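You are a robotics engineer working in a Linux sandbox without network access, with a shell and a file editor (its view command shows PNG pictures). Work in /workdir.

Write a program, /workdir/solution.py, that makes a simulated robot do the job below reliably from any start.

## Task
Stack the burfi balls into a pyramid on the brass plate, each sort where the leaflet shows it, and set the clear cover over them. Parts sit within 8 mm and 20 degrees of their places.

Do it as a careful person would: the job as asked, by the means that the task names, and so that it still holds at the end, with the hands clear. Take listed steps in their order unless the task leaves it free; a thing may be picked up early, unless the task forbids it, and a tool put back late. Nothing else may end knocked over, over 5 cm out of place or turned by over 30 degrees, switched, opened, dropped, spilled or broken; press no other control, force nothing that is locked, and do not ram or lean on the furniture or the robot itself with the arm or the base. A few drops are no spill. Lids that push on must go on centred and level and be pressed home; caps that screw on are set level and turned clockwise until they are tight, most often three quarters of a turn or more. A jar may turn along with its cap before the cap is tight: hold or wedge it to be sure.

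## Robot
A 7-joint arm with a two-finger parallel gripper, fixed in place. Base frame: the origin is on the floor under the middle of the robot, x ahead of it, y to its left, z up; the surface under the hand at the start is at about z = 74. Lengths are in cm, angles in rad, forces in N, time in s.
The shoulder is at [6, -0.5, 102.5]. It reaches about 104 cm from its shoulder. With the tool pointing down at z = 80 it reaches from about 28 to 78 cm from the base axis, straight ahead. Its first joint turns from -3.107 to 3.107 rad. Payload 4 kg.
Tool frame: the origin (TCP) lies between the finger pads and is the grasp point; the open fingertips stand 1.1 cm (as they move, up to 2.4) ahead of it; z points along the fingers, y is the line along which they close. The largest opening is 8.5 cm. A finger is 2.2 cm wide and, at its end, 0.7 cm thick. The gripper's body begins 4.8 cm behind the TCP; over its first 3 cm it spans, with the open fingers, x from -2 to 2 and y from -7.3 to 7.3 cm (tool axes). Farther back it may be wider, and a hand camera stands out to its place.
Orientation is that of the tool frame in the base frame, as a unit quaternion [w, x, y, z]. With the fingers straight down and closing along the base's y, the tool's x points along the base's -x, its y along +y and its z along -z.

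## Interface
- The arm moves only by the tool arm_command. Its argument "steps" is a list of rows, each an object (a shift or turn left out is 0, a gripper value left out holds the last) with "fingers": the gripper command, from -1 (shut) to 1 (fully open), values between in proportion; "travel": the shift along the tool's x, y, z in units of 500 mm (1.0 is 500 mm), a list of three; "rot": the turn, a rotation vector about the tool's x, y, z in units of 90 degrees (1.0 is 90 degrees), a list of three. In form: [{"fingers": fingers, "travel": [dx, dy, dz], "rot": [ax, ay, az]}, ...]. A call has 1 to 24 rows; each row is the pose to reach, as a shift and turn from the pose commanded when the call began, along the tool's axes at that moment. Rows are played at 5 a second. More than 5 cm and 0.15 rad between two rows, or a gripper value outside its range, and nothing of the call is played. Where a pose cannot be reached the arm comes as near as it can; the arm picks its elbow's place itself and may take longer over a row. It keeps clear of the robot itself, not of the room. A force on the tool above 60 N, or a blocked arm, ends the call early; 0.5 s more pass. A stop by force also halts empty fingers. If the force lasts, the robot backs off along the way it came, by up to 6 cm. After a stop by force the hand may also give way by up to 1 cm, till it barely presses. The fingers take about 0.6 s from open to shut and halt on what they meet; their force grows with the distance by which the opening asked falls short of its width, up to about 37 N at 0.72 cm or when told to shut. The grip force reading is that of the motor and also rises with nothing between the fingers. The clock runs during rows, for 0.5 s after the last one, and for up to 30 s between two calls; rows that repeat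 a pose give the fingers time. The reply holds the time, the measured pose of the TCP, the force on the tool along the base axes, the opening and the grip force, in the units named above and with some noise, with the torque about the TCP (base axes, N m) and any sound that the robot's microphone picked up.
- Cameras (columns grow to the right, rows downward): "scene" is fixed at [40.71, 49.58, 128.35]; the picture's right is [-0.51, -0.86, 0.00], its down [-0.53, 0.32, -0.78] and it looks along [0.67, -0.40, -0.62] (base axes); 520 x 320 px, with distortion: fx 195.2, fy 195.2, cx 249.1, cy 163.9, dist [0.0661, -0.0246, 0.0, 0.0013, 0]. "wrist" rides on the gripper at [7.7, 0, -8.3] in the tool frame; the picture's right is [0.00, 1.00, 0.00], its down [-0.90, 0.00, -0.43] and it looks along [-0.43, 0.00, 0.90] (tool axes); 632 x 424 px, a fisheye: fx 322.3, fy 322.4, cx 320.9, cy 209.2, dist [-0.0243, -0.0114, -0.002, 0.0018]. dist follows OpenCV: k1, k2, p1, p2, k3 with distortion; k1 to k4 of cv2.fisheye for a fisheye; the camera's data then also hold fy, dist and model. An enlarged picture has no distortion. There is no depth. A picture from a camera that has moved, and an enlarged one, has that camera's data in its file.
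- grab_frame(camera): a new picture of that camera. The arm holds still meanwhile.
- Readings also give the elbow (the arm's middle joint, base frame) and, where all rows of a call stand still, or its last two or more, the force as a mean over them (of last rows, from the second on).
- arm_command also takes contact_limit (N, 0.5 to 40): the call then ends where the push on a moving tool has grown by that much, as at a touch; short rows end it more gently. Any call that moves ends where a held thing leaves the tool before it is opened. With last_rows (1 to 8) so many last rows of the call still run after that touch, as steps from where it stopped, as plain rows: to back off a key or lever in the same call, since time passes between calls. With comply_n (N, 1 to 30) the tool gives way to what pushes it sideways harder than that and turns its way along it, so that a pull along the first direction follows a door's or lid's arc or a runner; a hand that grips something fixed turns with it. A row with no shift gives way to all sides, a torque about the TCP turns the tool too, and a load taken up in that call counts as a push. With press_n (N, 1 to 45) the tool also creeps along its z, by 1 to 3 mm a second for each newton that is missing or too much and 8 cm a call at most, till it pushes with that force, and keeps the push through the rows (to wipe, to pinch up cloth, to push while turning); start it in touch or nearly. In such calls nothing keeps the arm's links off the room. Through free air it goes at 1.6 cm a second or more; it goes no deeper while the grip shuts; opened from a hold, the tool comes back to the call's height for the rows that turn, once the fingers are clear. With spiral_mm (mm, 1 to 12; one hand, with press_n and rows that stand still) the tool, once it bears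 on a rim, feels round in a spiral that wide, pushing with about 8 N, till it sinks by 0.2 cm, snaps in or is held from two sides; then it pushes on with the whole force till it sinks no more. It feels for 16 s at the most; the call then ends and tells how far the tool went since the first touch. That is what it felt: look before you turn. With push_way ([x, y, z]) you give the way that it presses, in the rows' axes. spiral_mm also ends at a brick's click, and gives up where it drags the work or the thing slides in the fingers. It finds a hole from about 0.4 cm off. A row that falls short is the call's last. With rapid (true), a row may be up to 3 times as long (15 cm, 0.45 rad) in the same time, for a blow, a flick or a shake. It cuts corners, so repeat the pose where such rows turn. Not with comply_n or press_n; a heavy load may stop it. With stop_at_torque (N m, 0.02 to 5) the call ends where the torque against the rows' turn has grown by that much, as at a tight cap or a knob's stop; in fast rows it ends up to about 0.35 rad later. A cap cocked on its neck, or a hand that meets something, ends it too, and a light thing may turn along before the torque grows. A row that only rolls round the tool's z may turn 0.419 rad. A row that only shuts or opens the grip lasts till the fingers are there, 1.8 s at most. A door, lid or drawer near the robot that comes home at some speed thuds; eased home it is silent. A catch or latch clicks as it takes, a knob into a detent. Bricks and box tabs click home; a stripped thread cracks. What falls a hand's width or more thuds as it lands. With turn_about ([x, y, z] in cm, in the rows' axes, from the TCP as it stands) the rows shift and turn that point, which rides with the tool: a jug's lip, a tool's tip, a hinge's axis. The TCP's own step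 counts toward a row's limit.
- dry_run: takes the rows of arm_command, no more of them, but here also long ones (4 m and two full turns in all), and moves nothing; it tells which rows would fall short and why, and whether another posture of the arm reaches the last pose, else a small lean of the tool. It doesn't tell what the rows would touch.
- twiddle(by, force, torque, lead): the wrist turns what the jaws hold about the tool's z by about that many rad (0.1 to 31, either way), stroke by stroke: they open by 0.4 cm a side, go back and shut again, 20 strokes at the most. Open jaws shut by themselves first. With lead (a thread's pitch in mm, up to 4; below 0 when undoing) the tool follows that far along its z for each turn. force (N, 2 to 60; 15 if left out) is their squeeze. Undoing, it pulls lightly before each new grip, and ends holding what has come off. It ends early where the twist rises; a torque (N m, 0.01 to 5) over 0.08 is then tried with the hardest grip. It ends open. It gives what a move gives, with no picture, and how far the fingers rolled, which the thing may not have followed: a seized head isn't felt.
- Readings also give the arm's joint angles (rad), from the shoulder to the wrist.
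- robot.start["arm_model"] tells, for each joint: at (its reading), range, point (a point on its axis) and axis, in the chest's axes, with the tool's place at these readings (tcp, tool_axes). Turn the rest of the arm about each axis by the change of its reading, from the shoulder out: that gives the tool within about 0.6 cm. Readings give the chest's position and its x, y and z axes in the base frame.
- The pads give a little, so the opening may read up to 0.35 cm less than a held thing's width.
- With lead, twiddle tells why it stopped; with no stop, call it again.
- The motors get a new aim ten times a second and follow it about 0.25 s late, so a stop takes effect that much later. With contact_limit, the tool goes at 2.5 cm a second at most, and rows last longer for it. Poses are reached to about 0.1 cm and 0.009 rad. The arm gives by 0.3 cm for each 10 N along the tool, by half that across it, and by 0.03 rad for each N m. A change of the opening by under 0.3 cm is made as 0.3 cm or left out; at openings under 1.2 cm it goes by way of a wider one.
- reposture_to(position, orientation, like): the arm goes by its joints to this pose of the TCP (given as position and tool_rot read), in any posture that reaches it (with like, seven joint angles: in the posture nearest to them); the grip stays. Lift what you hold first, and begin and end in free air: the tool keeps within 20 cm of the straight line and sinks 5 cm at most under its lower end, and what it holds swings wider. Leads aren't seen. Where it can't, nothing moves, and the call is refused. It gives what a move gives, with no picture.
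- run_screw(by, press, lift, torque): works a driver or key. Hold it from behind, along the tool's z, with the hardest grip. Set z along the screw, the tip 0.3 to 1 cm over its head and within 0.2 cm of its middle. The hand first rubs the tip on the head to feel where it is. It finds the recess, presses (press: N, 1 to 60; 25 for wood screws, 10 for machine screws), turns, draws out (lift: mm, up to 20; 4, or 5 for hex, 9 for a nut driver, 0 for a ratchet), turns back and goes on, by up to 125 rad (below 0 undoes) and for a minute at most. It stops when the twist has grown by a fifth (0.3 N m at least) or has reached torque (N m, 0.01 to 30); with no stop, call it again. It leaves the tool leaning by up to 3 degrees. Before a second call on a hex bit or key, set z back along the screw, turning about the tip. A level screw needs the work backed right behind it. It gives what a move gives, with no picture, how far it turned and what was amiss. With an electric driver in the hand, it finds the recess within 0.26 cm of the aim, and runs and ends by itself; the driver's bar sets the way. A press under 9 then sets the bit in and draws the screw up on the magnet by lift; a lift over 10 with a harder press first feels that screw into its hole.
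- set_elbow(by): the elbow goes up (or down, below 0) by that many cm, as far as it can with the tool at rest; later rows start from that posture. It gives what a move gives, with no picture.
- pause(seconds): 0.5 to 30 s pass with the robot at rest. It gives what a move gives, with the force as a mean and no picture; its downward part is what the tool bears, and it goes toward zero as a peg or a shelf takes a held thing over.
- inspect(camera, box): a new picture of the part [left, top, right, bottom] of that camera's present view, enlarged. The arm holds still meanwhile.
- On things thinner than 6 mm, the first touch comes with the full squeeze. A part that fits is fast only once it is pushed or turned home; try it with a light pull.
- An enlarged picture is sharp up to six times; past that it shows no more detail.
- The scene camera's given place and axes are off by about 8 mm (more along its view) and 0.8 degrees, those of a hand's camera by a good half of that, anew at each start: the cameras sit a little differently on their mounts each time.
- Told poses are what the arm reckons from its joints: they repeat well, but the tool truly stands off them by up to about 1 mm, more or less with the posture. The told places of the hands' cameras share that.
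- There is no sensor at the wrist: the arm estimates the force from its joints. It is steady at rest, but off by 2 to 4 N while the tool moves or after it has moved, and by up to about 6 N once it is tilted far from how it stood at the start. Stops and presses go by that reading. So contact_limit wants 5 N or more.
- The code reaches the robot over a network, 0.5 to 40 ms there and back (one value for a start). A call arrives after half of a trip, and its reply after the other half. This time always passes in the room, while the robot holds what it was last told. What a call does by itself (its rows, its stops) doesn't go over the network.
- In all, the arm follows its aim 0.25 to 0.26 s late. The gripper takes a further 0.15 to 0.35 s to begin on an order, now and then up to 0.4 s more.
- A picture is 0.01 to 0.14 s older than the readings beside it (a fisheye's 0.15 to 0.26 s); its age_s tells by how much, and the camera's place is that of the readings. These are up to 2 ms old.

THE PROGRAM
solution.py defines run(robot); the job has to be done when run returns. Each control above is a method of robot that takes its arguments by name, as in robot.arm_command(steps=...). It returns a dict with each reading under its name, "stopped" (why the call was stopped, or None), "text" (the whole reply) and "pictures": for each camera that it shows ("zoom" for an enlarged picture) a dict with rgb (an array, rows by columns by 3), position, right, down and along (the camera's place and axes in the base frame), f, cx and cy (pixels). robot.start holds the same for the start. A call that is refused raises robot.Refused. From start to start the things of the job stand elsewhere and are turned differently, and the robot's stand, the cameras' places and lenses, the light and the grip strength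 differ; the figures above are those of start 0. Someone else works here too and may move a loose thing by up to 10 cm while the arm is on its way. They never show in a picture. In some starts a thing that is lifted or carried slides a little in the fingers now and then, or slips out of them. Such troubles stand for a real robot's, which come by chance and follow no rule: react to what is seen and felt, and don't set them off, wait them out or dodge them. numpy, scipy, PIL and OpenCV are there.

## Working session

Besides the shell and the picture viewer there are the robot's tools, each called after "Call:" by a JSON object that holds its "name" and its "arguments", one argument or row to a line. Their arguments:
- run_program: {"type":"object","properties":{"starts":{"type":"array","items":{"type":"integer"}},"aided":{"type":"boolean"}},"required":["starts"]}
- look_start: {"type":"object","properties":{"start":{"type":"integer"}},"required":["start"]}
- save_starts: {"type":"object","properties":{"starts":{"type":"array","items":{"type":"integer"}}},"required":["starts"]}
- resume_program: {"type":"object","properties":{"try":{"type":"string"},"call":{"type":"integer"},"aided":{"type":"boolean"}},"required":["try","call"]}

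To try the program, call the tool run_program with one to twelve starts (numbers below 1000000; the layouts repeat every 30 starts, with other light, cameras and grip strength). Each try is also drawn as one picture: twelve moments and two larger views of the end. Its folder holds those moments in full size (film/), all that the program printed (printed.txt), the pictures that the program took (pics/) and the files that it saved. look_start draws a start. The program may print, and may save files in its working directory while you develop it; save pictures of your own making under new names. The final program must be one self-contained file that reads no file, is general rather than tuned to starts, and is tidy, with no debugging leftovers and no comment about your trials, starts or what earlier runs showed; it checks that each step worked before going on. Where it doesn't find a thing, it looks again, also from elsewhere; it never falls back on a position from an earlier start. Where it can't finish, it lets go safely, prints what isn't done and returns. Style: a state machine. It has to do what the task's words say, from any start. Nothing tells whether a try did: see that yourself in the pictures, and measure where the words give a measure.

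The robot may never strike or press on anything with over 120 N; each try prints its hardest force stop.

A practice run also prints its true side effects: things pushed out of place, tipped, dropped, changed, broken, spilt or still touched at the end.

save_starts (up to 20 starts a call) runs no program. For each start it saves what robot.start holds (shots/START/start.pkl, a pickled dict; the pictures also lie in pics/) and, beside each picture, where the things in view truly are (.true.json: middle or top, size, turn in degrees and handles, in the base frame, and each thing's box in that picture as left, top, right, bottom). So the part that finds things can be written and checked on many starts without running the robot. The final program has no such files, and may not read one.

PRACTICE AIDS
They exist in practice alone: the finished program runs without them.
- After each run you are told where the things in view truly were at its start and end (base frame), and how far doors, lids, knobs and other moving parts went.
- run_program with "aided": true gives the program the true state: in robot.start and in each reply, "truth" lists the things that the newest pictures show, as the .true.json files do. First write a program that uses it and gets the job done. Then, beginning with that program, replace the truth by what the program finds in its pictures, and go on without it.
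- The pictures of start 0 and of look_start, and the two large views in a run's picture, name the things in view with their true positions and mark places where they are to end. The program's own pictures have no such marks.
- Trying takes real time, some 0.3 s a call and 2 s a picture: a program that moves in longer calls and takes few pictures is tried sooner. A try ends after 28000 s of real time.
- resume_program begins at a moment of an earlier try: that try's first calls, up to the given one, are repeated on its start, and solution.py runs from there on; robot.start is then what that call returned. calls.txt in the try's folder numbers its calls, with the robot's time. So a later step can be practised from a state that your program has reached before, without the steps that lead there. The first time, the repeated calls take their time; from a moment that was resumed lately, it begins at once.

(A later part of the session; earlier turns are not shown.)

```bash
cd /workdir/w; sed -n 420,820p sol.py
```

```text
            blockers = [plate.place(upper) for upper in filled if upper.layer > slot.layer]
            witnesses = [view for view in views if view.sample(place, blockers)[1]]
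            votes = [slot_filled(view, slot, place, blockers) for view in witnesses]
            if np.mean(votes or [slot in stacked]) >= 0.5:
                filled.add(slot)
    return filled


def measure_hold(view, hold):
    """Where the held ball is in the tool frame, after any slide along the fingers."""
    holds = hold + np.outer(np.arange(-0.2, 0.8, 0.05), UP)
    score = view.support(Ring.outline(view.eye, view.tcp + holds @ view.tool.T), 36, 0.12)

    def rings(view, x):
        return [Ring.outline(view.eye, view.tcp + view.tool @ x)]

    return fit([view], rings, holds[score.argmax()], (0.01, 0.01, 1), (0.25, 0.2))


# ------------------------------------------------------------------------------ the cover


KNOB_TOP = TABLE + KNOB[0][1]  # of the cover standing on the table
NO_TILT = np.zeros(3)


class Cover(namedtuple("Cover", "top tilt")):
    """The cover: the middle of its knob's top, and the level shift of its axis per cm of rise."""

    @property
    def axis(self):
        return unit(UP + self.tilt)

    def at(self, height):
        """The point of the axis this high over the underside."""
        return self.top + (height - KNOB[0][1]) * self.axis

    def knob(self):
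        return [Ring.about(self.at(height), self.axis, radius) for radius, height in KNOB]

    def dome(self, view):
        return Ring.outline(view.eye, self.at(DOME[1]), DOME[0])


def knob_support(views, cover):
    return np.mean([view.support(ring, 24, 0.12) for view in views for ring in cover.knob()], 0)


def dome_support(views, cover):
    return np.mean([view.support(cover.dome(view), 36, 0.3) for view in views], 0)


def cover_seen(view, cover):
    """Whether dome and knob are outlined, the knob coloured like brass or washed out by glare."""
    top = cover.knob()[0]
    colour = tint(view, top)
    glare = colour.light > 0.25 and colour.yellow > -0.18
    brass = (colour.yellow > 0.2 or glare) and colour.mottle < 0.09
    return brass and view.support(top) > 0.42 and dome_support([view], cover) > 0.35


def seek_knob(views, near, span):
    """The cover, shifted by up to span to where its knob fits best; sideways only in one view."""
    heights = np.arange(-span, span + 0.1, 0.2) if len(views) > 1 else [0.0]
    tops = grid(near.top, span, 0.15)[..., None, :] + np.outer(heights, UP)
    score = scan(lambda rows: knob_support(views, Cover(rows, near.tilt)), tops)
    return Cover(tops.reshape(-1, 3)[score.argmax()], near.tilt)


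def locate_cover(views, near, span):
    """The cover's pose from several views; None unless most of them show it within span."""

    def rings(view, x):
        cover = Cover(x[:3], at_height(x[3:], 0.0))
        return cover.knob() + [cover.dome(view)]

    top, tilts = seek_knob(views, near, span).top, grid(NO_TILT, 0.42, 0.02).reshape(-1, 3)
    tilt = tilts[dome_support(views, Cover(top, tilts)).argmax()]
    x = fit(views, rings, np.r_[top, tilt[:2]], (1, 1, 1, 0.1, 0.1), (0.3, 0.2))
    cover = Cover(x[:3], at_height(x[3:], 0.0))
    showing = [view for view in views if cover_seen(view, cover)]
    clear = len(showing) > 0.7 * len(views) and knob_support(showing, cover) > 0.4
    return cover if clear and dome_support(showing, cover) > 0.45 else None


def find_cover(views):
    """The cover, wherever it stands or leans, if at least two views show it; else None."""
    sightings = []
    for view in views:
        tops = grid(at_height(view.eye, KNOB_TOP + 0.5), 1.5 * (view.eye[2] - KNOB_TOP), 0.3)
        colour, seen = view.sample(tops)
        brass = seen & (colour[..., 1] > 1.2 * colour[..., 2])
        score = np.zeros(brass.shape)
        score[brass] = view.support(Cover(tops[brass], NO_TILT).knob()[0], 12, 0.25)
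        for top in best_places(tops, score, 10):
            witnesses = [v for v in views if overlooks(v, top)]
            if len(witnesses) > 1:
                line = along_sight(view, top, KNOB_TOP + np.arange(-0.3, 3.5, 0.15))
                score = knob_support(witnesses, Cover(line, NO_TILT))
                sightings.append((score.max(), witnesses, Cover(line[score.argmax()], NO_TILT)))
    sightings.sort(key=lambda sighting: -sighting[0])
    covers = (locate_cover(witnesses, near, 0.45) for _, witnesses, near in sightings[:8])
    return next(filter(None, covers), None)


def crowned(views, plate, cover):
    """Whether the top ball is seen in its place through the cover; all others bear it."""
    place, knob = plate.place(SLOTS[-1]), [cover.at(np.mean(KNOB, 0)[1])]
    seated = fit_ball(views, place, FREE, knob)
    shares = [agreement(view, Ring.outline(view.eye, seated), 0.4, knob) for view in views]
    return norm(seated - place) < 0.7 and np.median(shares) > 0.45


# -------------------------------------------------------------------------------- the arm

OPEN = 8.5
NARROW = 1.5  # the opening at which the fingers hide least of the table
TURNS = np.radians(np.arange(-15, 166, 3))  # of the camera's side away from the arm's bearing
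TRAVEL = TABLE + 17  # height of the TCP at which the empty hand clears the cover's knob


class Setback(Exception):
    """A step did not work out."""


class Pose(namedtuple("Pose", "place yaw lean")):
    """The TCP with the fingers down and the camera toward yaw, then leaned by a level vector."""

    @classmethod
    def of(cls, place, axes, near_yaw):
        """The pose with these tool axes whose yaw lies within half a turn of the given one."""
        lean = at_height(axes[:, 2], 0.0) / np.sinc(np.arccos(min(1.0, -axes[2, 2])) / np.pi)
        side = Rotation.from_rotvec(np.cross(UP, lean)).apply(axes[:, 0])
        turn = (np.arctan2(side[1], side[0]) - near_yaw + np.pi) % (2 * np.pi) - np.pi
        return cls(place, near_yaw + turn, lean)

    @property
    def axes(self):
        upright = np.array([heading(self.yaw), heading(self.yaw - np.pi / 2), -UP]).T
        return Rotation.from_rotvec(np.cross(self.lean, UP)).as_matrix() @ upright

    def shifted(self, by):
        return self._replace(place=self.place + by)

    def raised_to(self, z):
        return self._replace(place=at_height(self.place, z))

    def backed(self, by):
        return self.shifted(-by * self.axes[:, 2])

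    def tipped(self, pivot, axis):
        """The pose after the upright through the pivot has been tipped over to this axis."""
        angle = np.arccos(min(1.0, axis[2]))
        turn = Rotation.from_rotvec(np.cross(UP, axis) / np.sinc(angle / np.pi)).as_matrix()
        return Pose.of(pivot + turn @ (self.place - pivot), turn @ self.axes, self.yaw)


class Arm:
    """Moves the hand and takes pictures with its camera."""

    HAND_LENGTH = 31.0
    WRIST_REACH = 72.0

    def __init__(self, robot):
        self.robot, self.reading = robot, robot.start
        self.gap, self.yaw = OPEN, np.pi
        first_joint = robot.start["arm_model"]["point"][0]
        self.shoulder = robot.start["chest position"] + at_height(first_joint, 0.0)
        picture, pose = robot.start["pictures"]["wrist"], self.pose
        camera = pose.axes.T @ np.array([picture["right"], picture["down"], picture["along"]]).T
        offset = (picture["position"] - pose.place) @ pose.axes
        self.told_mount = self.mount = np.r_[offset, Rotation.from_matrix(camera).as_rotvec()]
        self.table_colour = None

    @property
    def pose(self):
        axes = Rotation.from_quat(np.roll(self.reading["tool_rot"], -1)).as_matrix()
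        return Pose.of(np.array(self.reading["position"], float), axes, self.yaw)

    @property
    def width(self):
        return self.reading["grip_width"]

    def bearing(self, place):
        return np.arctan2(place[1] - self.shoulder[1], place[0] - self.shoulder[0])

    def facing(self, place, turn, headroom=0.0):
        """The pose at this place, leaned outward just enough to reach it and rise from it."""
        way, leans = place + headroom * UP - self.shoulder, np.linspace(0, 0.9, 91)
        out = norm(way[:2]) - self.HAND_LENGTH * np.sin(leans)
        reached = np.hypot(out, way[2] + self.HAND_LENGTH * np.cos(leans)) < self.WRIST_REACH
        lean = leans[reached.argmax()] if reached.any() else leans[-1]
        return Pose(place, self.bearing(place) + turn, lean * heading(self.bearing(place)))

    def unfold(self, pose):
        """Takes the posture in which the last joint's angle is the hand's turn."""
        bearing = self.bearing(pose.place)
        self.reading = self.robot.reposture_to(
            position=pose.place.tolist(),
            orientation=np.roll(Rotation.from_matrix(pose.axes).as_quat(), 1).tolist(),
            like=[bearing, 0.3, 0.0, 1.5, 0.0, 1.3, pose.yaw - bearing],
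        )
        self.yaw = pose.yaw

    def _play(self, goals, speed, rest, **options):
        """Goes through the goals in straight legs that start and end gently."""
        corners = [np.r_[pose.place, pose.yaw, pose.lean] for pose in (self.pose, *goals)]
        path = []
        for start, end in zip(corners, corners[1:]):
            leg = end - start
            rows = max(norm(leg[:3]) / (speed / 5), (abs(leg[3]) + norm(leg[4:])) / 0.125, 0.1)
            pace = np.ones(int(np.ceil(rows)))
            pace = np.r_[0.4, pace, 0.4] if rows > 1.5 else pace
            path += [start + leg * share for share in np.cumsum(pace) / pace.sum()]
        path = [Pose(x[:3], x[3], x[4:]) for x in path + path[-1:] * rest]
        origin = self.pose
        for first in range(0, len(path), 24):
            poses, axes = path[first : first + 24], origin.axes
            steps = [
                {
                    "fingers": 2 * self.gap / OPEN - 1,
                    "travel": ((pose.place - origin.place) @ axes / 50).tolist(),
                    "rot": (Rotation.from_matrix(axes.T @ pose.axes).as_rotvec() / (np.pi / 2)).tolist(),
                }
                for pose in poses
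            ]
            self.reading = self.robot.arm_command(steps=steps, **options)
            origin, self.yaw = poses[-1], poses[-1].yaw
            if self.reading["stopped"]:
                break

    def move(self, *goals, gap=None, speed=18.0, rest=2):
        self.gap = self.gap if gap is None else gap
        self._play(goals, speed, rest)
        if self.reading["stopped"]:
            raise Setback(self.reading["stopped"])
        if norm(self.pose.place - goals[-1].place) > 1.5:
            raise Setback("a pose is out of reach")

    def travel(self, goal, gap=None, height=TRAVEL, speed=18.0):
        """Goes to the goal, crossing over at no less than this height."""
        ends = [self.pose, goal]
        corners = [pose.raised_to(height) for pose in ends if pose.place[2] < height - 0.5]
        self.move(*corners, goal, gap=gap, speed=speed)

    def feel(self, goal):
        """Creeps toward the goal until it touches something; returns the way that is left."""
        self._play([goal], 2.5, 2, contact_limit=6)
        return norm(self.pose.place - goal.place)

    def grip(self, gap):
        self.gap = gap
        self.reading = self.robot.arm_command(steps=[{"fingers": 2 * gap / OPEN - 1}] * 3)

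    def look(self):
        picture = self.robot.grab_frame(camera="wrist")["pictures"]["wrist"]
        if self.table_colour is None:
            rows, columns = np.array(picture["rgb"].shape[:2]) // 6
            middle = picture["rgb"][: 4 * rows, columns:-columns]
            self.table_colour = np.median(middle.reshape(-1, 3), axis=0)
        pose = self.pose
        return View(picture, pose.place, pose.axes, self.width, self.mount, self.table_colour)

    def look_from(self, pose, gap=OPEN):
        self.travel(pose, gap)
        return self.look()


# ------------------------------------------------------------------------ room for the hand

APPROACH, SQUEEZE, RELEASE = 4.3, 2.6, 3.9  # openings of the fingers for a ball
DEPTH = 0.65  # of a held ball's centre behind the fingertips
Grasp = namedtuple("Grasp", "cost pose hold")


def box(xs, ys, zs):
    """Points of the tool frame, on both fingers' sides."""
    points = np.array(list(product(xs, ys, zs)))
    return np.vstack([points, points * [1, -1, 1]])


def fingertips(*gaps):
    across = [gap / 2 + depth for gap in gaps for depth in (0, 0.25, 0.5, 0.75)]
    return box(np.linspace(-1.1, 1.1, 9), across, tip(2 * BALL) - np.array([0, 0.3, 0.6, 1, 1.5]))


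HAND = np.vstack(
    [
        box([-1.3, 1.3], [2, 3.2], [2.3, 1, 0]),
        box([-2, 2], [2, 3.5, 5], [-1.5, -3]),
        box([-2, 0, 2], np.arange(0, 7.4, 1.2), [-4.8]),
        box(np.arange(3, 10.6, 1.5), [0, 1.5, 3], [-6.5]),
    ]
)


class Scene:
    """What is known of the things on the table."""

    def __init__(self):
        self.plate = None
        self.stacked = set()
        self.loose = []
        self.cover = None

    def on_plate(self, place):
        return norm((place - self.plate.base)[..., :2]) < RIM[0][0]

    def balls_round(self, place):
        places = [ball.place for ball in self.loose] + [self.plate.place(slot) for slot in self.stacked]
        return [other for other in places if 1.5 < norm(other - place) < 7]

    def height_under(self, points, balls, floor):
        """The height of the plate, its cups and these balls under the points."""
        way = points - self.plate.base
        out = norm(way[:, :2])
        rows = np.maximum(*(abs(way @ heading(self.plate.yaw + turn)) for turn in (0, np.pi / 2)))
        height = np.select(
            [rows < PITCH + CUP[0] + 0.2, out < RIM[2][0] - 0.2, out < RIM[0][0] + 0.2],
            [TABLE + CUP[1], TABLE + PLATE_FLOOR, TABLE + RIM[0][1]],
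            floor,
        )
        for ball in balls:
            cap = (BALL + 0.05) ** 2 - norm((points - ball)[:, :2]) ** 2
            height = np.where(cap > 0, np.maximum(height, ball[2] + np.sqrt(abs(cap))), height)
        return height

    def flat(self, cover):
        """The cover set level on the table or the plate's floor; None if its knob is too high."""
        top = KNOB_TOP + PLATE_FLOOR * self.on_plate(cover.top)
        return Cover(at_height(cover.top, top), NO_TILT) if abs(cover.top[2] - top) < 0.27 else None

    def depth_in_cover(self, points):
        """How far the points reach into the room that is kept clear round the cover."""
        if self.cover is None:
            return 0.0
        dome = norm(points - self.cover.at(DOME[1])) - DOME[0]
        knob = norm(points - self.cover.top) - KNOB[0][0]
        return max(0.0, 1.0 - min(dome.min(), knob.min()))

    def best_grasp(self, upright, hold, tips, dislike):
        """The turn of the hand with most room round a ball at upright.place.

        The hand is lifted as far as the fingertips need; dislike(yaw) adds to the cost.
        """
        place, options = upright.place, []
        balls = self.balls_round(place)
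        beside = [ball for ball in balls if ball[2] > place[2] - 1]
        for turn in TURNS:
            pose = upright._replace(yaw=upright.yaw + turn)
            axes = pose.axes
            pose = pose.shifted(-axes @ hold)
            points = pose.place + tips @ axes.T
            lift = max(0.0, 0.1 + np.max(self.height_under(points, balls, place[2] - 0.9) - points[:, 2]))
            side = min([norm((points - ball)[:, :2]).min() - BALL for ball in beside], default=1.0)
            crowding = 2 * max(0.0, 0.45 - side) + 3 * self.depth_in_cover(pose.place + HAND @ axes.T)
            options.append(Grasp(lift + crowding + dislike(pose.yaw), pose.shifted(lift * UP), hold))
        return min(options, key=lambda grasp: grasp.cost)


# -------------------------------------------------------------------------------- the job

KNOB_WIDTH = (2.0, 2.7)
BALL_WIDTH = (2.85, 3.5)
COVER_LIFT = 9.5  # carries the cover's hoop over the top ball
MAX_SETBACKS = 8  # in a row, without a step gained

Load = namedtuple("Load", "widths taken_at")


class Job:
    """The state machine: each state is a method that returns the next one."""

    def __init__(self, robot):
        self.robot, self.arm, self.scene = robot, Arm(robot), Scene()
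        self.calibrated = self.covered = self.uncovering = False
        self.surveys = self.setbacks = self.most_stacked = 0
        self.ball = self.slot = self.parking = self.hold = self.grasp = self.load = self.cover_spot = None
        self.vacated, self.failures = [], []

    def run(self):
        state = self.unfold
        while state != self.finish:
            try:
                state = state() if self.setbacks < MAX_SETBACKS else self.give_up()
            except (Setback, self.robot.Refused) as setback:
                print(f"{state.__name__}: {setback}")
                self.setbacks += 1
                state = self.recover
        self.finish()

    # Looking round

    def lookouts(self):
        """Poses on two arcs that overlook the table; they differ from survey to survey."""
        shift = (self.surveys + 1) % 3 - 1
        bearings = np.linspace(-0.96, 0.95, 10) + 0.07 * shift
        near = [50 * heading(bearing) + 26 * UP for bearing in bearings]
        far = [63 * heading(bearing - 0.05) + 31 * UP for bearing in bearings[::-1]]
        foot = at_height(self.arm.shoulder, TABLE)
        return [self.arm.facing(foot + way, 1.5 + 0.4 * shift) for way in near + far]
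```

```bash
cd /workdir/w; sed -n 820,1193p sol.py
```

```text
        return [self.arm.facing(foot + way, 1.5 + 0.4 * shift) for way in near + far]

    def over_plate(self, turn, height=17.0, ahead=3.0):
        """A pose from which the camera looks down on the plate."""
        base = self.scene.plate.base
        place = base - ahead * heading(self.arm.bearing(base) + turn)
        return self.arm.facing(at_height(place, TABLE + height), turn)

    def follow_plate(self, view):
        """Updates the plate's pose; returns whether it has been moved."""
        plate = track_plate(view, self.scene.plate)
        if plate is None:
            raise Setback("the plate isn't where it was")
        moved = norm(plate.base - self.scene.plate.base) > 0.4
        self.scene.plate = plate
        self.setbacks += int(moved)
        return moved

    def unfold(self):
        self.arm.unfold(self.lookouts()[5].raised_to(self.arm.pose.place[2] + 1))
        return self.find_plate

    def find_plate(self):
        last = self.scene.plate or Plate(self.arm.pose.place, 0.0)
        for pose in sorted(self.lookouts(), key=lambda pose: norm((pose.place - last.base)[:2])):
            view = self.arm.look_from(pose, NARROW)
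            plate = seek_plate(view, Plate(at_height(pose.place, TABLE), last.yaw), 26)
            if self.calibrated:
                plate = fit_plate(view, plate)
                found = rim_seen(view, plate) > RIM_SEEN
            else:
                found = sum(tint(view, cup).red > 0.35 for cup in cup_rings(plate)) > 6
            if found:
                self.scene.plate = plate
                return self.survey if self.calibrated else self.calibrate
        self.surveys += 1
        raise Setback("no plate in sight")

    def calibrate(self):
        """Looks at the empty plate from several sides to learn how the camera really sits."""
        views = []
        for station in [(1.5, 24, -5), (2.8, 20, 5), (2.8, 11, 0), (1.3, 11, 0), (-0.2, 11, 0)]:
            self.arm.move(self.over_plate(*station), gap=OPEN)
            views.append(self.arm.look())
        plate, mount = calibrate(views, seek_plate(views[0], self.scene.plate, 4), self.arm.told_mount)
        if min(rim_seen(view, plate) for view in views) < RIM_SEEN:
            raise Setback("the views of the plate don't agree")
        self.scene.plate, self.arm.mount, self.calibrated = plate, mount, True
        return self.survey

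    def survey(self):
        """Finds the balls and the cover beside the plate."""
        scene = self.scene
        views = [self.arm.look_from(pose, NARROW) for pose in self.lookouts()]
        self.surveys += 1
        scene.loose = [ball for ball in find_balls(views, [REST]) if not scene.on_plate(ball.place)]
        scene.cover = find_cover(views)
        aside = scene.cover and norm(scene.cover.at(0.0) - scene.plate.base) > DOME[0] + RIM[2][0]
        return self.review if aside or self.cover_spot is None else self.check_cover

    def review(self):
        """Reads the stack from three sides and finds the balls that lie astray on the plate."""
        scene, views = self.scene, []
        for turn in (2.8, 1.5, 0.2):
            views.append(self.arm.look_from(self.over_plate(turn, ahead=2.0)))
            if self.follow_plate(views[-1]):
                return self.review
        scene.stacked = read_stack(views, scene.plate, scene.stacked)
        seats = [scene.plate.place(slot) for slot in scene.stacked]
        scene.loose += [
            ball
            for ball in find_balls(views, [REST, REST + RISE])
            if scene.on_plate(ball.place) and all(norm(ball.place - seat) > 2.5 for seat in seats)
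        ]
        return self.choose

    # Stacking

    def tries_at(self, place):
        """The hand's yaws with which a pick near this place has failed."""
        return [pose.yaw for pose in self.failures if norm((pose.place - place)[:2]) < 2]

    def choose(self):
        """Picks the next ball; any that lie astray on the plate are cleared away first."""
        scene = self.scene
        self.slot = next((slot for slot in SLOTS if slot not in scene.stacked), None)
        strays = [ball for ball in scene.loose if scene.on_plate(ball.place)]
        if self.slot is None:
            self.uncovering = False
            return self.aim_cover
        if self.vacated and strays and [ball.sort for ball in strays] != [self.slot.sort]:
            self.ball, self.slot = max(strays, key=lambda ball: ball.place[2]), None
            self.parking = max(self.vacated, key=lambda spot: min(norm(b.place - spot) for b in scene.loose))
            return self.aim
        fitting = [ball for ball in strays or scene.loose if ball.sort == self.slot.sort]
        if not fitting:
            raise Setback(f"no {self.slot.sort} ball in sight")
        fitting.sort(key=lambda ball: norm(ball.place - scene.plate.base))
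        self.ball = min(fitting, key=lambda ball: len(self.tries_at(ball.place)))
        return self.aim

    def plan_pick(self, hold):
        """Keeps the camera's side toward the robot, away from the leaflet, unless that failed."""
        place = self.ball.place
        tried = self.tries_at(place)

        def dislike(yaw):
            return 0.1 * abs(yaw - np.pi) + 0.3 * sum(np.exp(-(((yaw - old) / 0.5) ** 2)) for old in tried)

        return self.scene.best_grasp(self.arm.facing(place, 0.0, 9.0), hold, fingertips(APPROACH), dislike)

    def plan_release(self, hold):
        place = self.scene.plate.place(self.slot) if self.slot else self.parking
        upright = self.arm.facing(place + 0.15 * UP, 0.0, 9.0)
        easiest = upright.yaw + 2.1
        return self.scene.best_grasp(upright, hold, fingertips(2 * BALL, RELEASE), lambda yaw: 0.05 * abs(yaw - easiest))

    def aim(self):
        """Measures the chosen ball from two sides, the second being the way in."""
        arm, guess = self.arm, self.ball.place
        holds = [np.array([x, 0.0, tip(2 * BALL) - DEPTH]) for x in (0.0, -0.45, 0.45)]
        self.hold = min(holds, key=lambda h: 2 * self.plan_pick(h).cost + self.plan_release(h).cost + 0.6 * abs(h[0]))
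        self.grasp = self.plan_pick(self.hold).pose
        self.failures.append(self.grasp)
        swing = -1.0 if self.grasp.yaw - arm.bearing(guess) > 1.3 else 1.0
        views = [arm.look_from(self.grasp.raised_to(TRAVEL)._replace(yaw=self.grasp.yaw + swing))]
        arm.move(self.grasp.shifted(8 * UP), gap=APPROACH)
        views.append(arm.look())
        place = fit_ball(views, seek_ball(views[1], guess, 0.8), FREE)
        if abs(place[2] - REST) < (0.7 if self.scene.on_plate(place) else 0.2):
            place = fit_ball(views, at_height(place, REST), LEVEL)
        clear = min(ball_seen(view, place) for view in views) > 0.4
        if not clear or sort_at(views[1], place) != self.ball.sort:
            raise Setback(f"the {self.ball.sort} ball isn't where it was")
        self.scene.loose = [ball for ball in self.scene.loose if ball is not self.ball]
        self.ball = Ball(self.ball.sort, place)
        self.grasp = self.grasp.shifted(place - guess)
        return self.pick

    def pick(self):
        arm, place = self.arm, self.ball.place
        arm.move(self.grasp.shifted(3 * UP), speed=12.0, rest=0)
        if arm.feel(self.grasp) > 0.35:
            raise Setback("something is in the fingers' way")
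        view = arm.look()
        now = seek_ball(view, place, 0.6)
        if ball_seen(view, now) < 0.4 or norm(now - place) > 0.4:
            raise Setback("the ball isn't between the fingers")
        self.hold = (now - view.tcp) @ view.tool * [1, 0, 1]
        self.load = Load(BALL_WIDTH, arm.pose)
        arm.grip(SQUEEZE)
        self.check_load()
        self.failures.pop()
        if not self.scene.on_plate(place):
            self.vacated.append(place)
        return self.carry

    def holding(self):
        return self.load is not None and self.load.widths[0] < self.arm.width < self.load.widths[1]

    def check_load(self):
        if not self.holding():
            raise Setback("nothing is held")

    def carry_height(self, goal):
        """The TCP's height at which a held ball passes just over all on its way to the goal."""
        scene = self.scene
        balls = [ball.place for ball in scene.loose] + [scene.plate.place(slot) for slot in scene.stacked]
        height = max([REST] + [place[2] for place in balls]) + 2 * BALL + tip(2 * BALL) + 1.0
        way = np.linspace(at_height(self.arm.pose.place, height), at_height(goal.place, height), 30)
        clear = scene.depth_in_cover((way[:, None] + HAND @ goal.axes.T).reshape(-1, 3)) == 0
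        return max(height, goal.place[2] + 3) if clear else TRAVEL + 1

    def follow_load(self):
        """Looks how the ball sits in the fingers; returns whether the plate has been moved."""
        self.check_load()
        view = self.arm.look()
        hold = measure_hold(view, self.hold)
        if hold[2] > self.hold[2] + 0.15:
            self.hold = hold
        return self.slot is not None and self.follow_plate(view)

    def carry(self):
        goal = self.plan_release(self.hold).pose
        height = self.carry_height(goal)
        self.arm.travel(goal.raised_to(height), height=height, speed=12.0)
        return self.carry if self.follow_load() else self.set_down

    def set_down(self):
        """Lowers the ball by feel, with a last look just over its seat, and lets it go."""
        arm = self.arm
        goal = self.plan_release(self.hold).pose
        if abs(goal.yaw - arm.pose.yaw) > 0.02:
            arm.move(goal.raised_to(arm.pose.place[2]), rest=0)
        if arm.feel(goal.shifted(1.3 * UP)) > 0.4:
            raise Setback("the ball's seat is blocked")
        hold, seat = self.hold, self.scene.plate.base
        if self.follow_load():
            return self.carry
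        goal = goal.shifted(goal.axes @ (hold - self.hold) + self.scene.plate.base - seat)
        if arm.feel(goal) > 0.6:
            raise Setback("the ball's seat is blocked")
        self.check_load()
        arm.grip(RELEASE)
        self.load = None
        arm.move(arm.pose.shifted(3 * UP), speed=6.0, rest=0)
        if self.slot is None:
            self.scene.loose.append(Ball(self.ball.sort, self.parking))
            return self.choose
        self.scene.stacked.add(self.slot)
        return self.check_stack

    def check_stack(self):
        scene = self.scene
        view = self.arm.look_from(self.over_plate(self.arm.pose.yaw - self.arm.bearing(scene.plate.base)))
        self.follow_plate(view)
        if read_stack([view], scene.plate, scene.stacked) != scene.stacked:
            raise Setback("the stack doesn't look as it should")
        if len(scene.stacked) > self.most_stacked:
            self.most_stacked, self.setbacks = len(scene.stacked), 0
        return self.choose

    # Covering

    def slant(self):
        """How far the hand has to lean outward from the cover's axis to reach the knob."""
        cover = self.scene.cover
        pose = self.arm.facing(cover.at(KNOB[0][1] - 0.7), 0.0, 6.0)
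        return max(0.0, norm(pose.lean) + cover.tilt @ heading(pose.yaw))

    def knob_grasp(self):
        """The pose that takes the knob high up, with the lower fingertip corner off the dome."""
        cover, slant = self.scene.cover, self.slant()
        bearing = self.arm.bearing(cover.top)
        pose = Pose(cover.top - 0.7 * UP, bearing, slant * heading(bearing))
        depth = (1.2 - 1.1 * np.sin(slant)) / np.cos(slant)
        return pose.backed(tip(KNOB_WIDTH[1]) - depth).tipped(cover.top, cover.axis)

    def aim_cover(self):
        """Measures the cover from three sides, the last being the way in."""
        arm, scene = self.arm, self.scene
        if scene.cover is None:
            raise Setback("no cover in sight")
        way = at_height(scene.cover.top - arm.shoulder, 0.0)
        lookout = at_height(arm.shoulder + unit(way) * min(norm(way), 62.0), TABLE + 28)
        turns = np.array([2.7, 1.5]) - 0.3 * (self.setbacks % 3)
        views = [arm.look_from(arm.facing(lookout, turn), NARROW) for turn in turns]
        scene.cover = find_cover(views) or scene.cover
        arm.move(self.knob_grasp().backed(7), gap=5.5)
        views = [view for view in views if cover_seen(view, scene.cover)] + [arm.look()]
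        cover = locate_cover(views, scene.cover, 1.2) if len(views) > 1 else None
        if cover is None:
            raise Setback("the cover isn't where it was")
        scene.cover = scene.flat(cover) or cover
        return self.pick_cover

    def pick_cover(self):
        arm, cover, grasp = self.arm, self.scene.cover, self.knob_grasp()
        arm.move(grasp.backed(4), speed=12.0, rest=0)
        if arm.feel(grasp) > 0.5:
            raise Setback("something is in the fingers' way")
        view = arm.look()
        now = seek_knob([view], cover, 0.9)
        if not cover_seen(view, now) or norm(now.top - cover.top) > 0.5:
            raise Setback("the knob isn't between the fingers")
        self.hold = (cover.at(0.0) - arm.pose.place) @ arm.pose.axes * [1, 0, 1]
        self.load = Load(KNOB_WIDTH, arm.pose)
        arm.grip(0.0)
        self.check_load()
        if self.cover_spot is None:
            self.cover_spot = cover.at(0.0)
        return self.park_cover if self.uncovering else self.carry_cover

    def cover_pose(self, base):
        """The pose that holds the cover upright with its underside at this place."""
        bearing = self.arm.bearing(base)
        pose = Pose(base, bearing, self.slant() * heading(bearing))
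        return pose.shifted(-pose.axes @ self.hold)

    def bring_cover(self, end):
        """Lifts the cover and brings it over this place, on the robot's side of the leaflet."""
        lifted = self.arm.pose.raised_to(self.load.taken_at.place[2] + COVER_LIFT)
        start = lifted.place + lifted.axes @ self.hold
        corners = [at_height(end, start[2])]
        if norm(corners[0] - start) > 15:
            beside = max(start, end, key=lambda place: norm((place - self.scene.plate.base)[:2]))
            corners.insert(0, np.array([min(start[0], end[0]) - 3, beside[1], start[2]]))
        self.arm.move(lifted, *map(self.cover_pose, corners), speed=10.0)
        self.check_load()

    def lower_cover(self, base):
        """Lowers the cover by feel onto this place and lets it go."""
        arm, goal = self.arm, self.cover_pose(base - 0.1 * UP)
        arm.move(goal.raised_to(arm.pose.place[2]), rest=0)
        if arm.feel(goal) > 2.0:
            raise Setback("the cover doesn't go all the way down")
        arm.grip(5.5)
        self.load = None
        arm.move(arm.pose.backed(7), speed=8.0, rest=0)

    def carry_cover(self):
        self.bring_cover(self.scene.plate.base)
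        return self.carry_cover if self.follow_plate(self.arm.look()) else self.seat_cover

    def seat_cover(self):
        self.lower_cover(self.scene.plate.base + PLATE_FLOOR * UP)
        self.scene.cover = None
        return self.check_cover

    def park_cover(self):
        """Returns the cover to where it first stood, so that the stack can be mended."""
        self.bring_cover(self.cover_spot)
        self.lower_cover(self.cover_spot)
        return self.survey

    def check_cover(self):
        """Looks from three sides whether the cover is seated and the top ball still lies under it."""
        scene, spin = self.scene, 0.3 * (self.setbacks % 3)
        views = [self.arm.look_from(self.over_plate(turn - spin, 24.0, -5.0)) for turn in (1.0, 1.9, 2.8)]
        self.follow_plate(views[-1])
        scene.cover = scene.cover or find_cover(views)
        if scene.cover is None:
            raise Setback("the cover isn't seen on the plate")
        centred = norm((scene.cover.top - scene.plate.base)[:2]) < 0.6
        self.uncovering = not crowned(views, scene.plate, scene.cover)
        self.covered = centred and scene.flat(scene.cover) and not self.uncovering
        if self.covered:
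            return self.finish
        self.setbacks += 1
        return self.aim_cover

    # Setbacks and endings

    def put_back(self):
        """Returns what is held to where it was taken."""
        if self.holding() and self.load.widths == KNOB_WIDTH:
            self.park_cover()
        elif self.holding():
            self.arm.travel(self.load.taken_at.shifted(3 * UP), speed=10.0)
            self.arm.feel(self.load.taken_at)

    def put_down(self):
        """Lowers what is still held until it touches down, wherever that is."""
        if self.holding():
            self.arm.feel(self.arm.pose.raised_to(self.load.taken_at.place[2]))

    def let_go(self):
        arm, self.load = self.arm, None
        arm.grip(max(arm.gap, RELEASE))
        arm.move(arm.pose.raised_to(max(arm.pose.place[2], TRAVEL + 3)), speed=10.0)

    def recover(self):
        self.put_back()
        self.let_go()
        self.robot.pause(seconds=2)
        return self.find_plate

    def give_up(self):
        for step in (self.put_back, self.put_down, self.let_go):
            try:
                step()
            except (Setback, self.robot.Refused) as setback:
                print(f"{step.__name__}: {setback}")
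        return self.finish

    def finish(self):
        missing = [slot.sort for slot in SLOTS if slot not in self.scene.stacked]
        if missing:
            print("Not done: balls still to be stacked:", ", ".join(missing))
        print("Done: the pyramid is covered." if self.covered else "Not done: the cover isn't set.")


def run(robot):
    Job(robot).run()
```

```bash
cd /workdir/w; cat devtail.py; cat mk.py; cat ed.py; cat nl.py; ls /workdir /workdir/* | head -100
```

```text
# ---- development wrapper (not part of the final program)
import pickle as _pk, builtins as _bi, traceback as _tb
def FAULTS(rng): return {}
#FAULTS#
class _Spy:
    def __init__(s, robot):
        s.r, s.log, s.txt, s.state, s.count = robot, [], [], '', {}
        s.start, s.Refused, s.last, s.drop = robot.start, robot.Refused, robot.start, None
    def __getattr__(s, name):
        def call(**kw):
            n = None
            if name == 'arm_command' and s.drop is not None and len(kw['steps']) > 3:
                if s.drop <= 1: n = max(1, int(s.drop * min(len(kw['steps']), 20)))
                else:
                    P = s.job.arm.pose; cov = [P.place + P.axes @ (50 * np.array(x['travel']) + s.job.hold) for x in kw['steps']]
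                    n = next((min(i, 20) for i, p in enumerate(cov) if norm((p - s.job.scene.plate.base)[:2]) < s.drop), None)
            if n is not None:
                s.drop = None
                steps = [dict(x) for x in kw['steps'][:n + 4]]
                steps += [dict(steps[-1]) for _ in range(n + 4 - len(steps))]
                for x in steps[n:]: x['fingers'] = 0.05
                r = dict(s.r.arm_command(steps=steps)); r['stopped'] = 'FAULT at %s' % r['position']
            else: r = getattr(s.r, name)(**kw)
            if name == 'grab_frame':
                T = r.get('truth'); T = T['things'] if isinstance(T, dict) else T
                j = s.job
                s.log.append(dict(t=r.get('time'), tag=s.state, pic=r['pictures']['wrist'], truth=T, state={k: v for k, v in s.last.items() if k not in ('pictures', 'truth', 'text')},
                    k=len(j.scene.stacked), mount=j.arm.mount, wood=j.arm.table_colour, plate=j.scene.plate and tuple(j.scene.plate), hold=j.hold, ball=j.ball and tuple(j.ball), cover=j.scene.cover and tuple(j.scene.cover), stacked=[SLOTS.index(x) for x in j.scene.stacked]))
            elif 'position' in r:
                s.last = r
                if r.get('stopped'): s.txt.append(f"   STOP {r['stopped']} {r['position']} {r['wrist_force']} {r['grip_width']}")
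            return r
        return call
def run(robot):
    global print
    np.set_printoptions(precision=2, suppress=True, linewidth=200)
    spy = _Spy(robot); job = spy.job = Job(spy)
    rng = np.random.default_rng(int(robot.start['pictures']['wrist']['rgb'].sum())); faults = FAULTS(rng)
    def print(*a):
        t = ' '.join(map(str, a)); spy.txt.append('!! ' + t); _bi.print(f"[{spy.last['time']} #{len(spy.log)} k{len(job.scene.stacked)}]", t)
    for name in 'unfold find_plate calibrate survey review choose aim pick carry set_down check_stack aim_cover pick_cover carry_cover seat_cover check_cover park_cover recover give_up finish'.split():
        if not hasattr(job, name): continue
        def wrap(f, name):
            def g():
                spy.state = name; n = spy.count[name] = spy.count.get(name, 0) + 1
                sc = job.scene; line = f"{spy.last['time']} #{len(spy.log)} {name} k{len(sc.stacked)}"
                if name == 'choose': line += f" loose {len(sc.loose)} cover {sc.cover}" + (str([(b.sort[0], b.place.round(1).tolist()) for b in sc.loose]) if spy.prev == 'review' else '')
                if name in ('pick', 'carry', 'set_down', 'check_stack'): line += f" {job.ball.sort} {job.ball.place} hold {job.hold} turn {np.degrees(job.arm.pose.yaw - job.arm.bearing(job.arm.pose.place)):.0f} w {job.arm.width} plate {sc.plate.base[:2]} {np.degrees(sc.plate.yaw):.1f}"
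                if name == 'survey': line += f" mount {job.arm.mount - job.arm.told_mount} wood {job.arm.table_colour}"
                if 'cover' in name or name == 'finish': line += f" {sc.cover} {sc.plate}"
                spy.txt.append(line); spy.prev = name
                fault = faults.get((name, n))
                if isinstance(fault, str): print('INJECT', fault, name, n)
                if fault == 'plate': sc.plate = Plate(sc.plate.base + rng.uniform(2, 9) * heading(rng.uniform(1.6, 4.7)), sc.plate.yaw + rng.uniform(-.3, .3))
                elif fault == 'wrong':
                    r = f(); job.ball = next(b for b in sc.loose if b.sort != job.slot.sort and not sc.on_plate(b.place)); return r
                elif fault == 'crown':
                    real = globals()['crowned']; globals()['crowned'] = lambda *a: False
                    try: return f()
                    finally: globals()['crowned'] = real
                elif fault is not None: spy.drop = fault
                return f()
            g.__name__ = name
            return g
        setattr(job, name, wrap(getattr(job, name), name))
    try: job.run()
    except Exception: print(_tb.format_exc())
    finally:
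        _pk.dump(spy.log, open('log.pkl', 'wb')); open('notes.txt', 'w').write('\n'.join(spy.txt) + '\n')
import sys
F={'none':'','balls':"def FAULTS(rng): return {('carry', int(n)): rng.uniform(0.05, 1.0) for n in (rng.integers(1, 9), rng.integers(9, 16))}",
'cover':"def FAULTS(rng): return {('carry_cover', 1): rng.uniform(0.3, 1.0)}"}
open('/workdir/solution.py','w').write(open('/workdir/w/sol.py').read()+open('/workdir/w/devtail.py').read().replace('#FAULTS#',F.get(sys.argv[1],sys.argv[1])))
class Ed:
    def __init__(s,f='sol.py'): s.f=f; s.s=open(f).read()
    def rep(s,a,b):
        assert s.s.count(a)==1,(s.s.count(a),a); s.s=s.s.replace(a,b)
    def span(s,a,b,new):
        i=s.s.index(a); j=s.s.index(b,i); s.s=s.s[:i]+new+s.s[j:]
    def done(s):
        open(s.f,'w').write(s.s); compile(s.s,s.f,'exec')
        open('../solution.py','w').write(s.s+open('devtail.py').read())
import pickle, numpy as np, cv2, importlib, sys
from scipy.spatial.transform import Rotation
sys.path.insert(0,'/workdir/w')
import sol as M
np.set_printoptions(precision=2, suppress=True, linewidth=200)
def load(run): return pickle.load(open(f'/workdir/runs/{run}/log.pkl','rb'))
def view(l):
    s=l['state']; R=Rotation.from_quat(np.roll(s['tool_rot'],-1)).as_matrix()
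    return M.View(l['pic'], np.array(s['position'],float), R, s['grip_width'], l['mount'], l['wood'] if l['wood'] is not None else np.median(l['pic']['rgb'].reshape(-1,3),0))
def draw(im,v,ring,c=(255,0,0),sc=1):
    p=v.project(ring.points(40,[0.0])).reshape(-1,2)
    for q in p: cv2.circle(im,tuple(np.int32((q+.5)*sc)),1,c,-1)
def save(ims,cols=2,name='a.png'):
    ims=list(ims)
    while len(ims)%cols: ims.append(np.zeros_like(ims[0]))
    cv2.imwrite('/workdir/w/'+name, np.vstack([np.hstack(ims[i:i+cols]) for i in range(0,len(ims),cols)])[...,::-1])
def tballs(l): return [(t['name'].split()[0],np.array(t['centre'])) for t in l['truth'] if 'ball' in t['name']]
def groups(L,tag):
    out=[];cur=[]
    for l in L+[dict(tag=None)]:
        if l['tag']==tag: cur.append(l)
        elif cur: out.append(cur);cur=[]
    return out
def alltruth(ls):
    B=[]
    for l in ls:
        for s,p in tballs(l):
            if not any(np.linalg.norm(p-q)<1 for _,q in B): B.append((s,p))
    return B
/workdir/solution.py

/workdir:
pics
runs
shots
solution.py
start0
w

/workdir/pics:

/workdir/runs:
002_start1
003_start2
004_start2
005_start2
006_start0
007_start1
007_start11
007_start3
007_start4
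007_start5
007_start6
008_start10
008_start12
008_start13
008_start14
008_start15
008_start16
008_start17
008_start18
008_start19
008_start7
008_start8
008_start9
009_start30
009_start47
010_start31
010_start32
010_start33
010_start34
010_start35
010_start36
010_start37
010_start38
010_start39
010_start40
010_start41
010_start42
011_start14
011_start16
011_start17
011_start33
011_start41
011_start43
011_start44
011_start45
011_start46
011_start48
011_start49
011_start6
012_start45
012_start49
012_start60
012_start61
012_start62
012_start63
012_start64
012_start65
012_start66
012_start67
013_start68
013_start69
013_start70
013_start71
013_start72
013_start73
013_start74
013_start75
013_start76
013_start77
014_start70
014_start71
014_start73
014_start74
014_start75
014_start76
014_start77
014_start78
014_start79
015_start66
015_start90
015_start91
015_start92
015_start93
015_start94
015_start95
015_start96
015_start97
```

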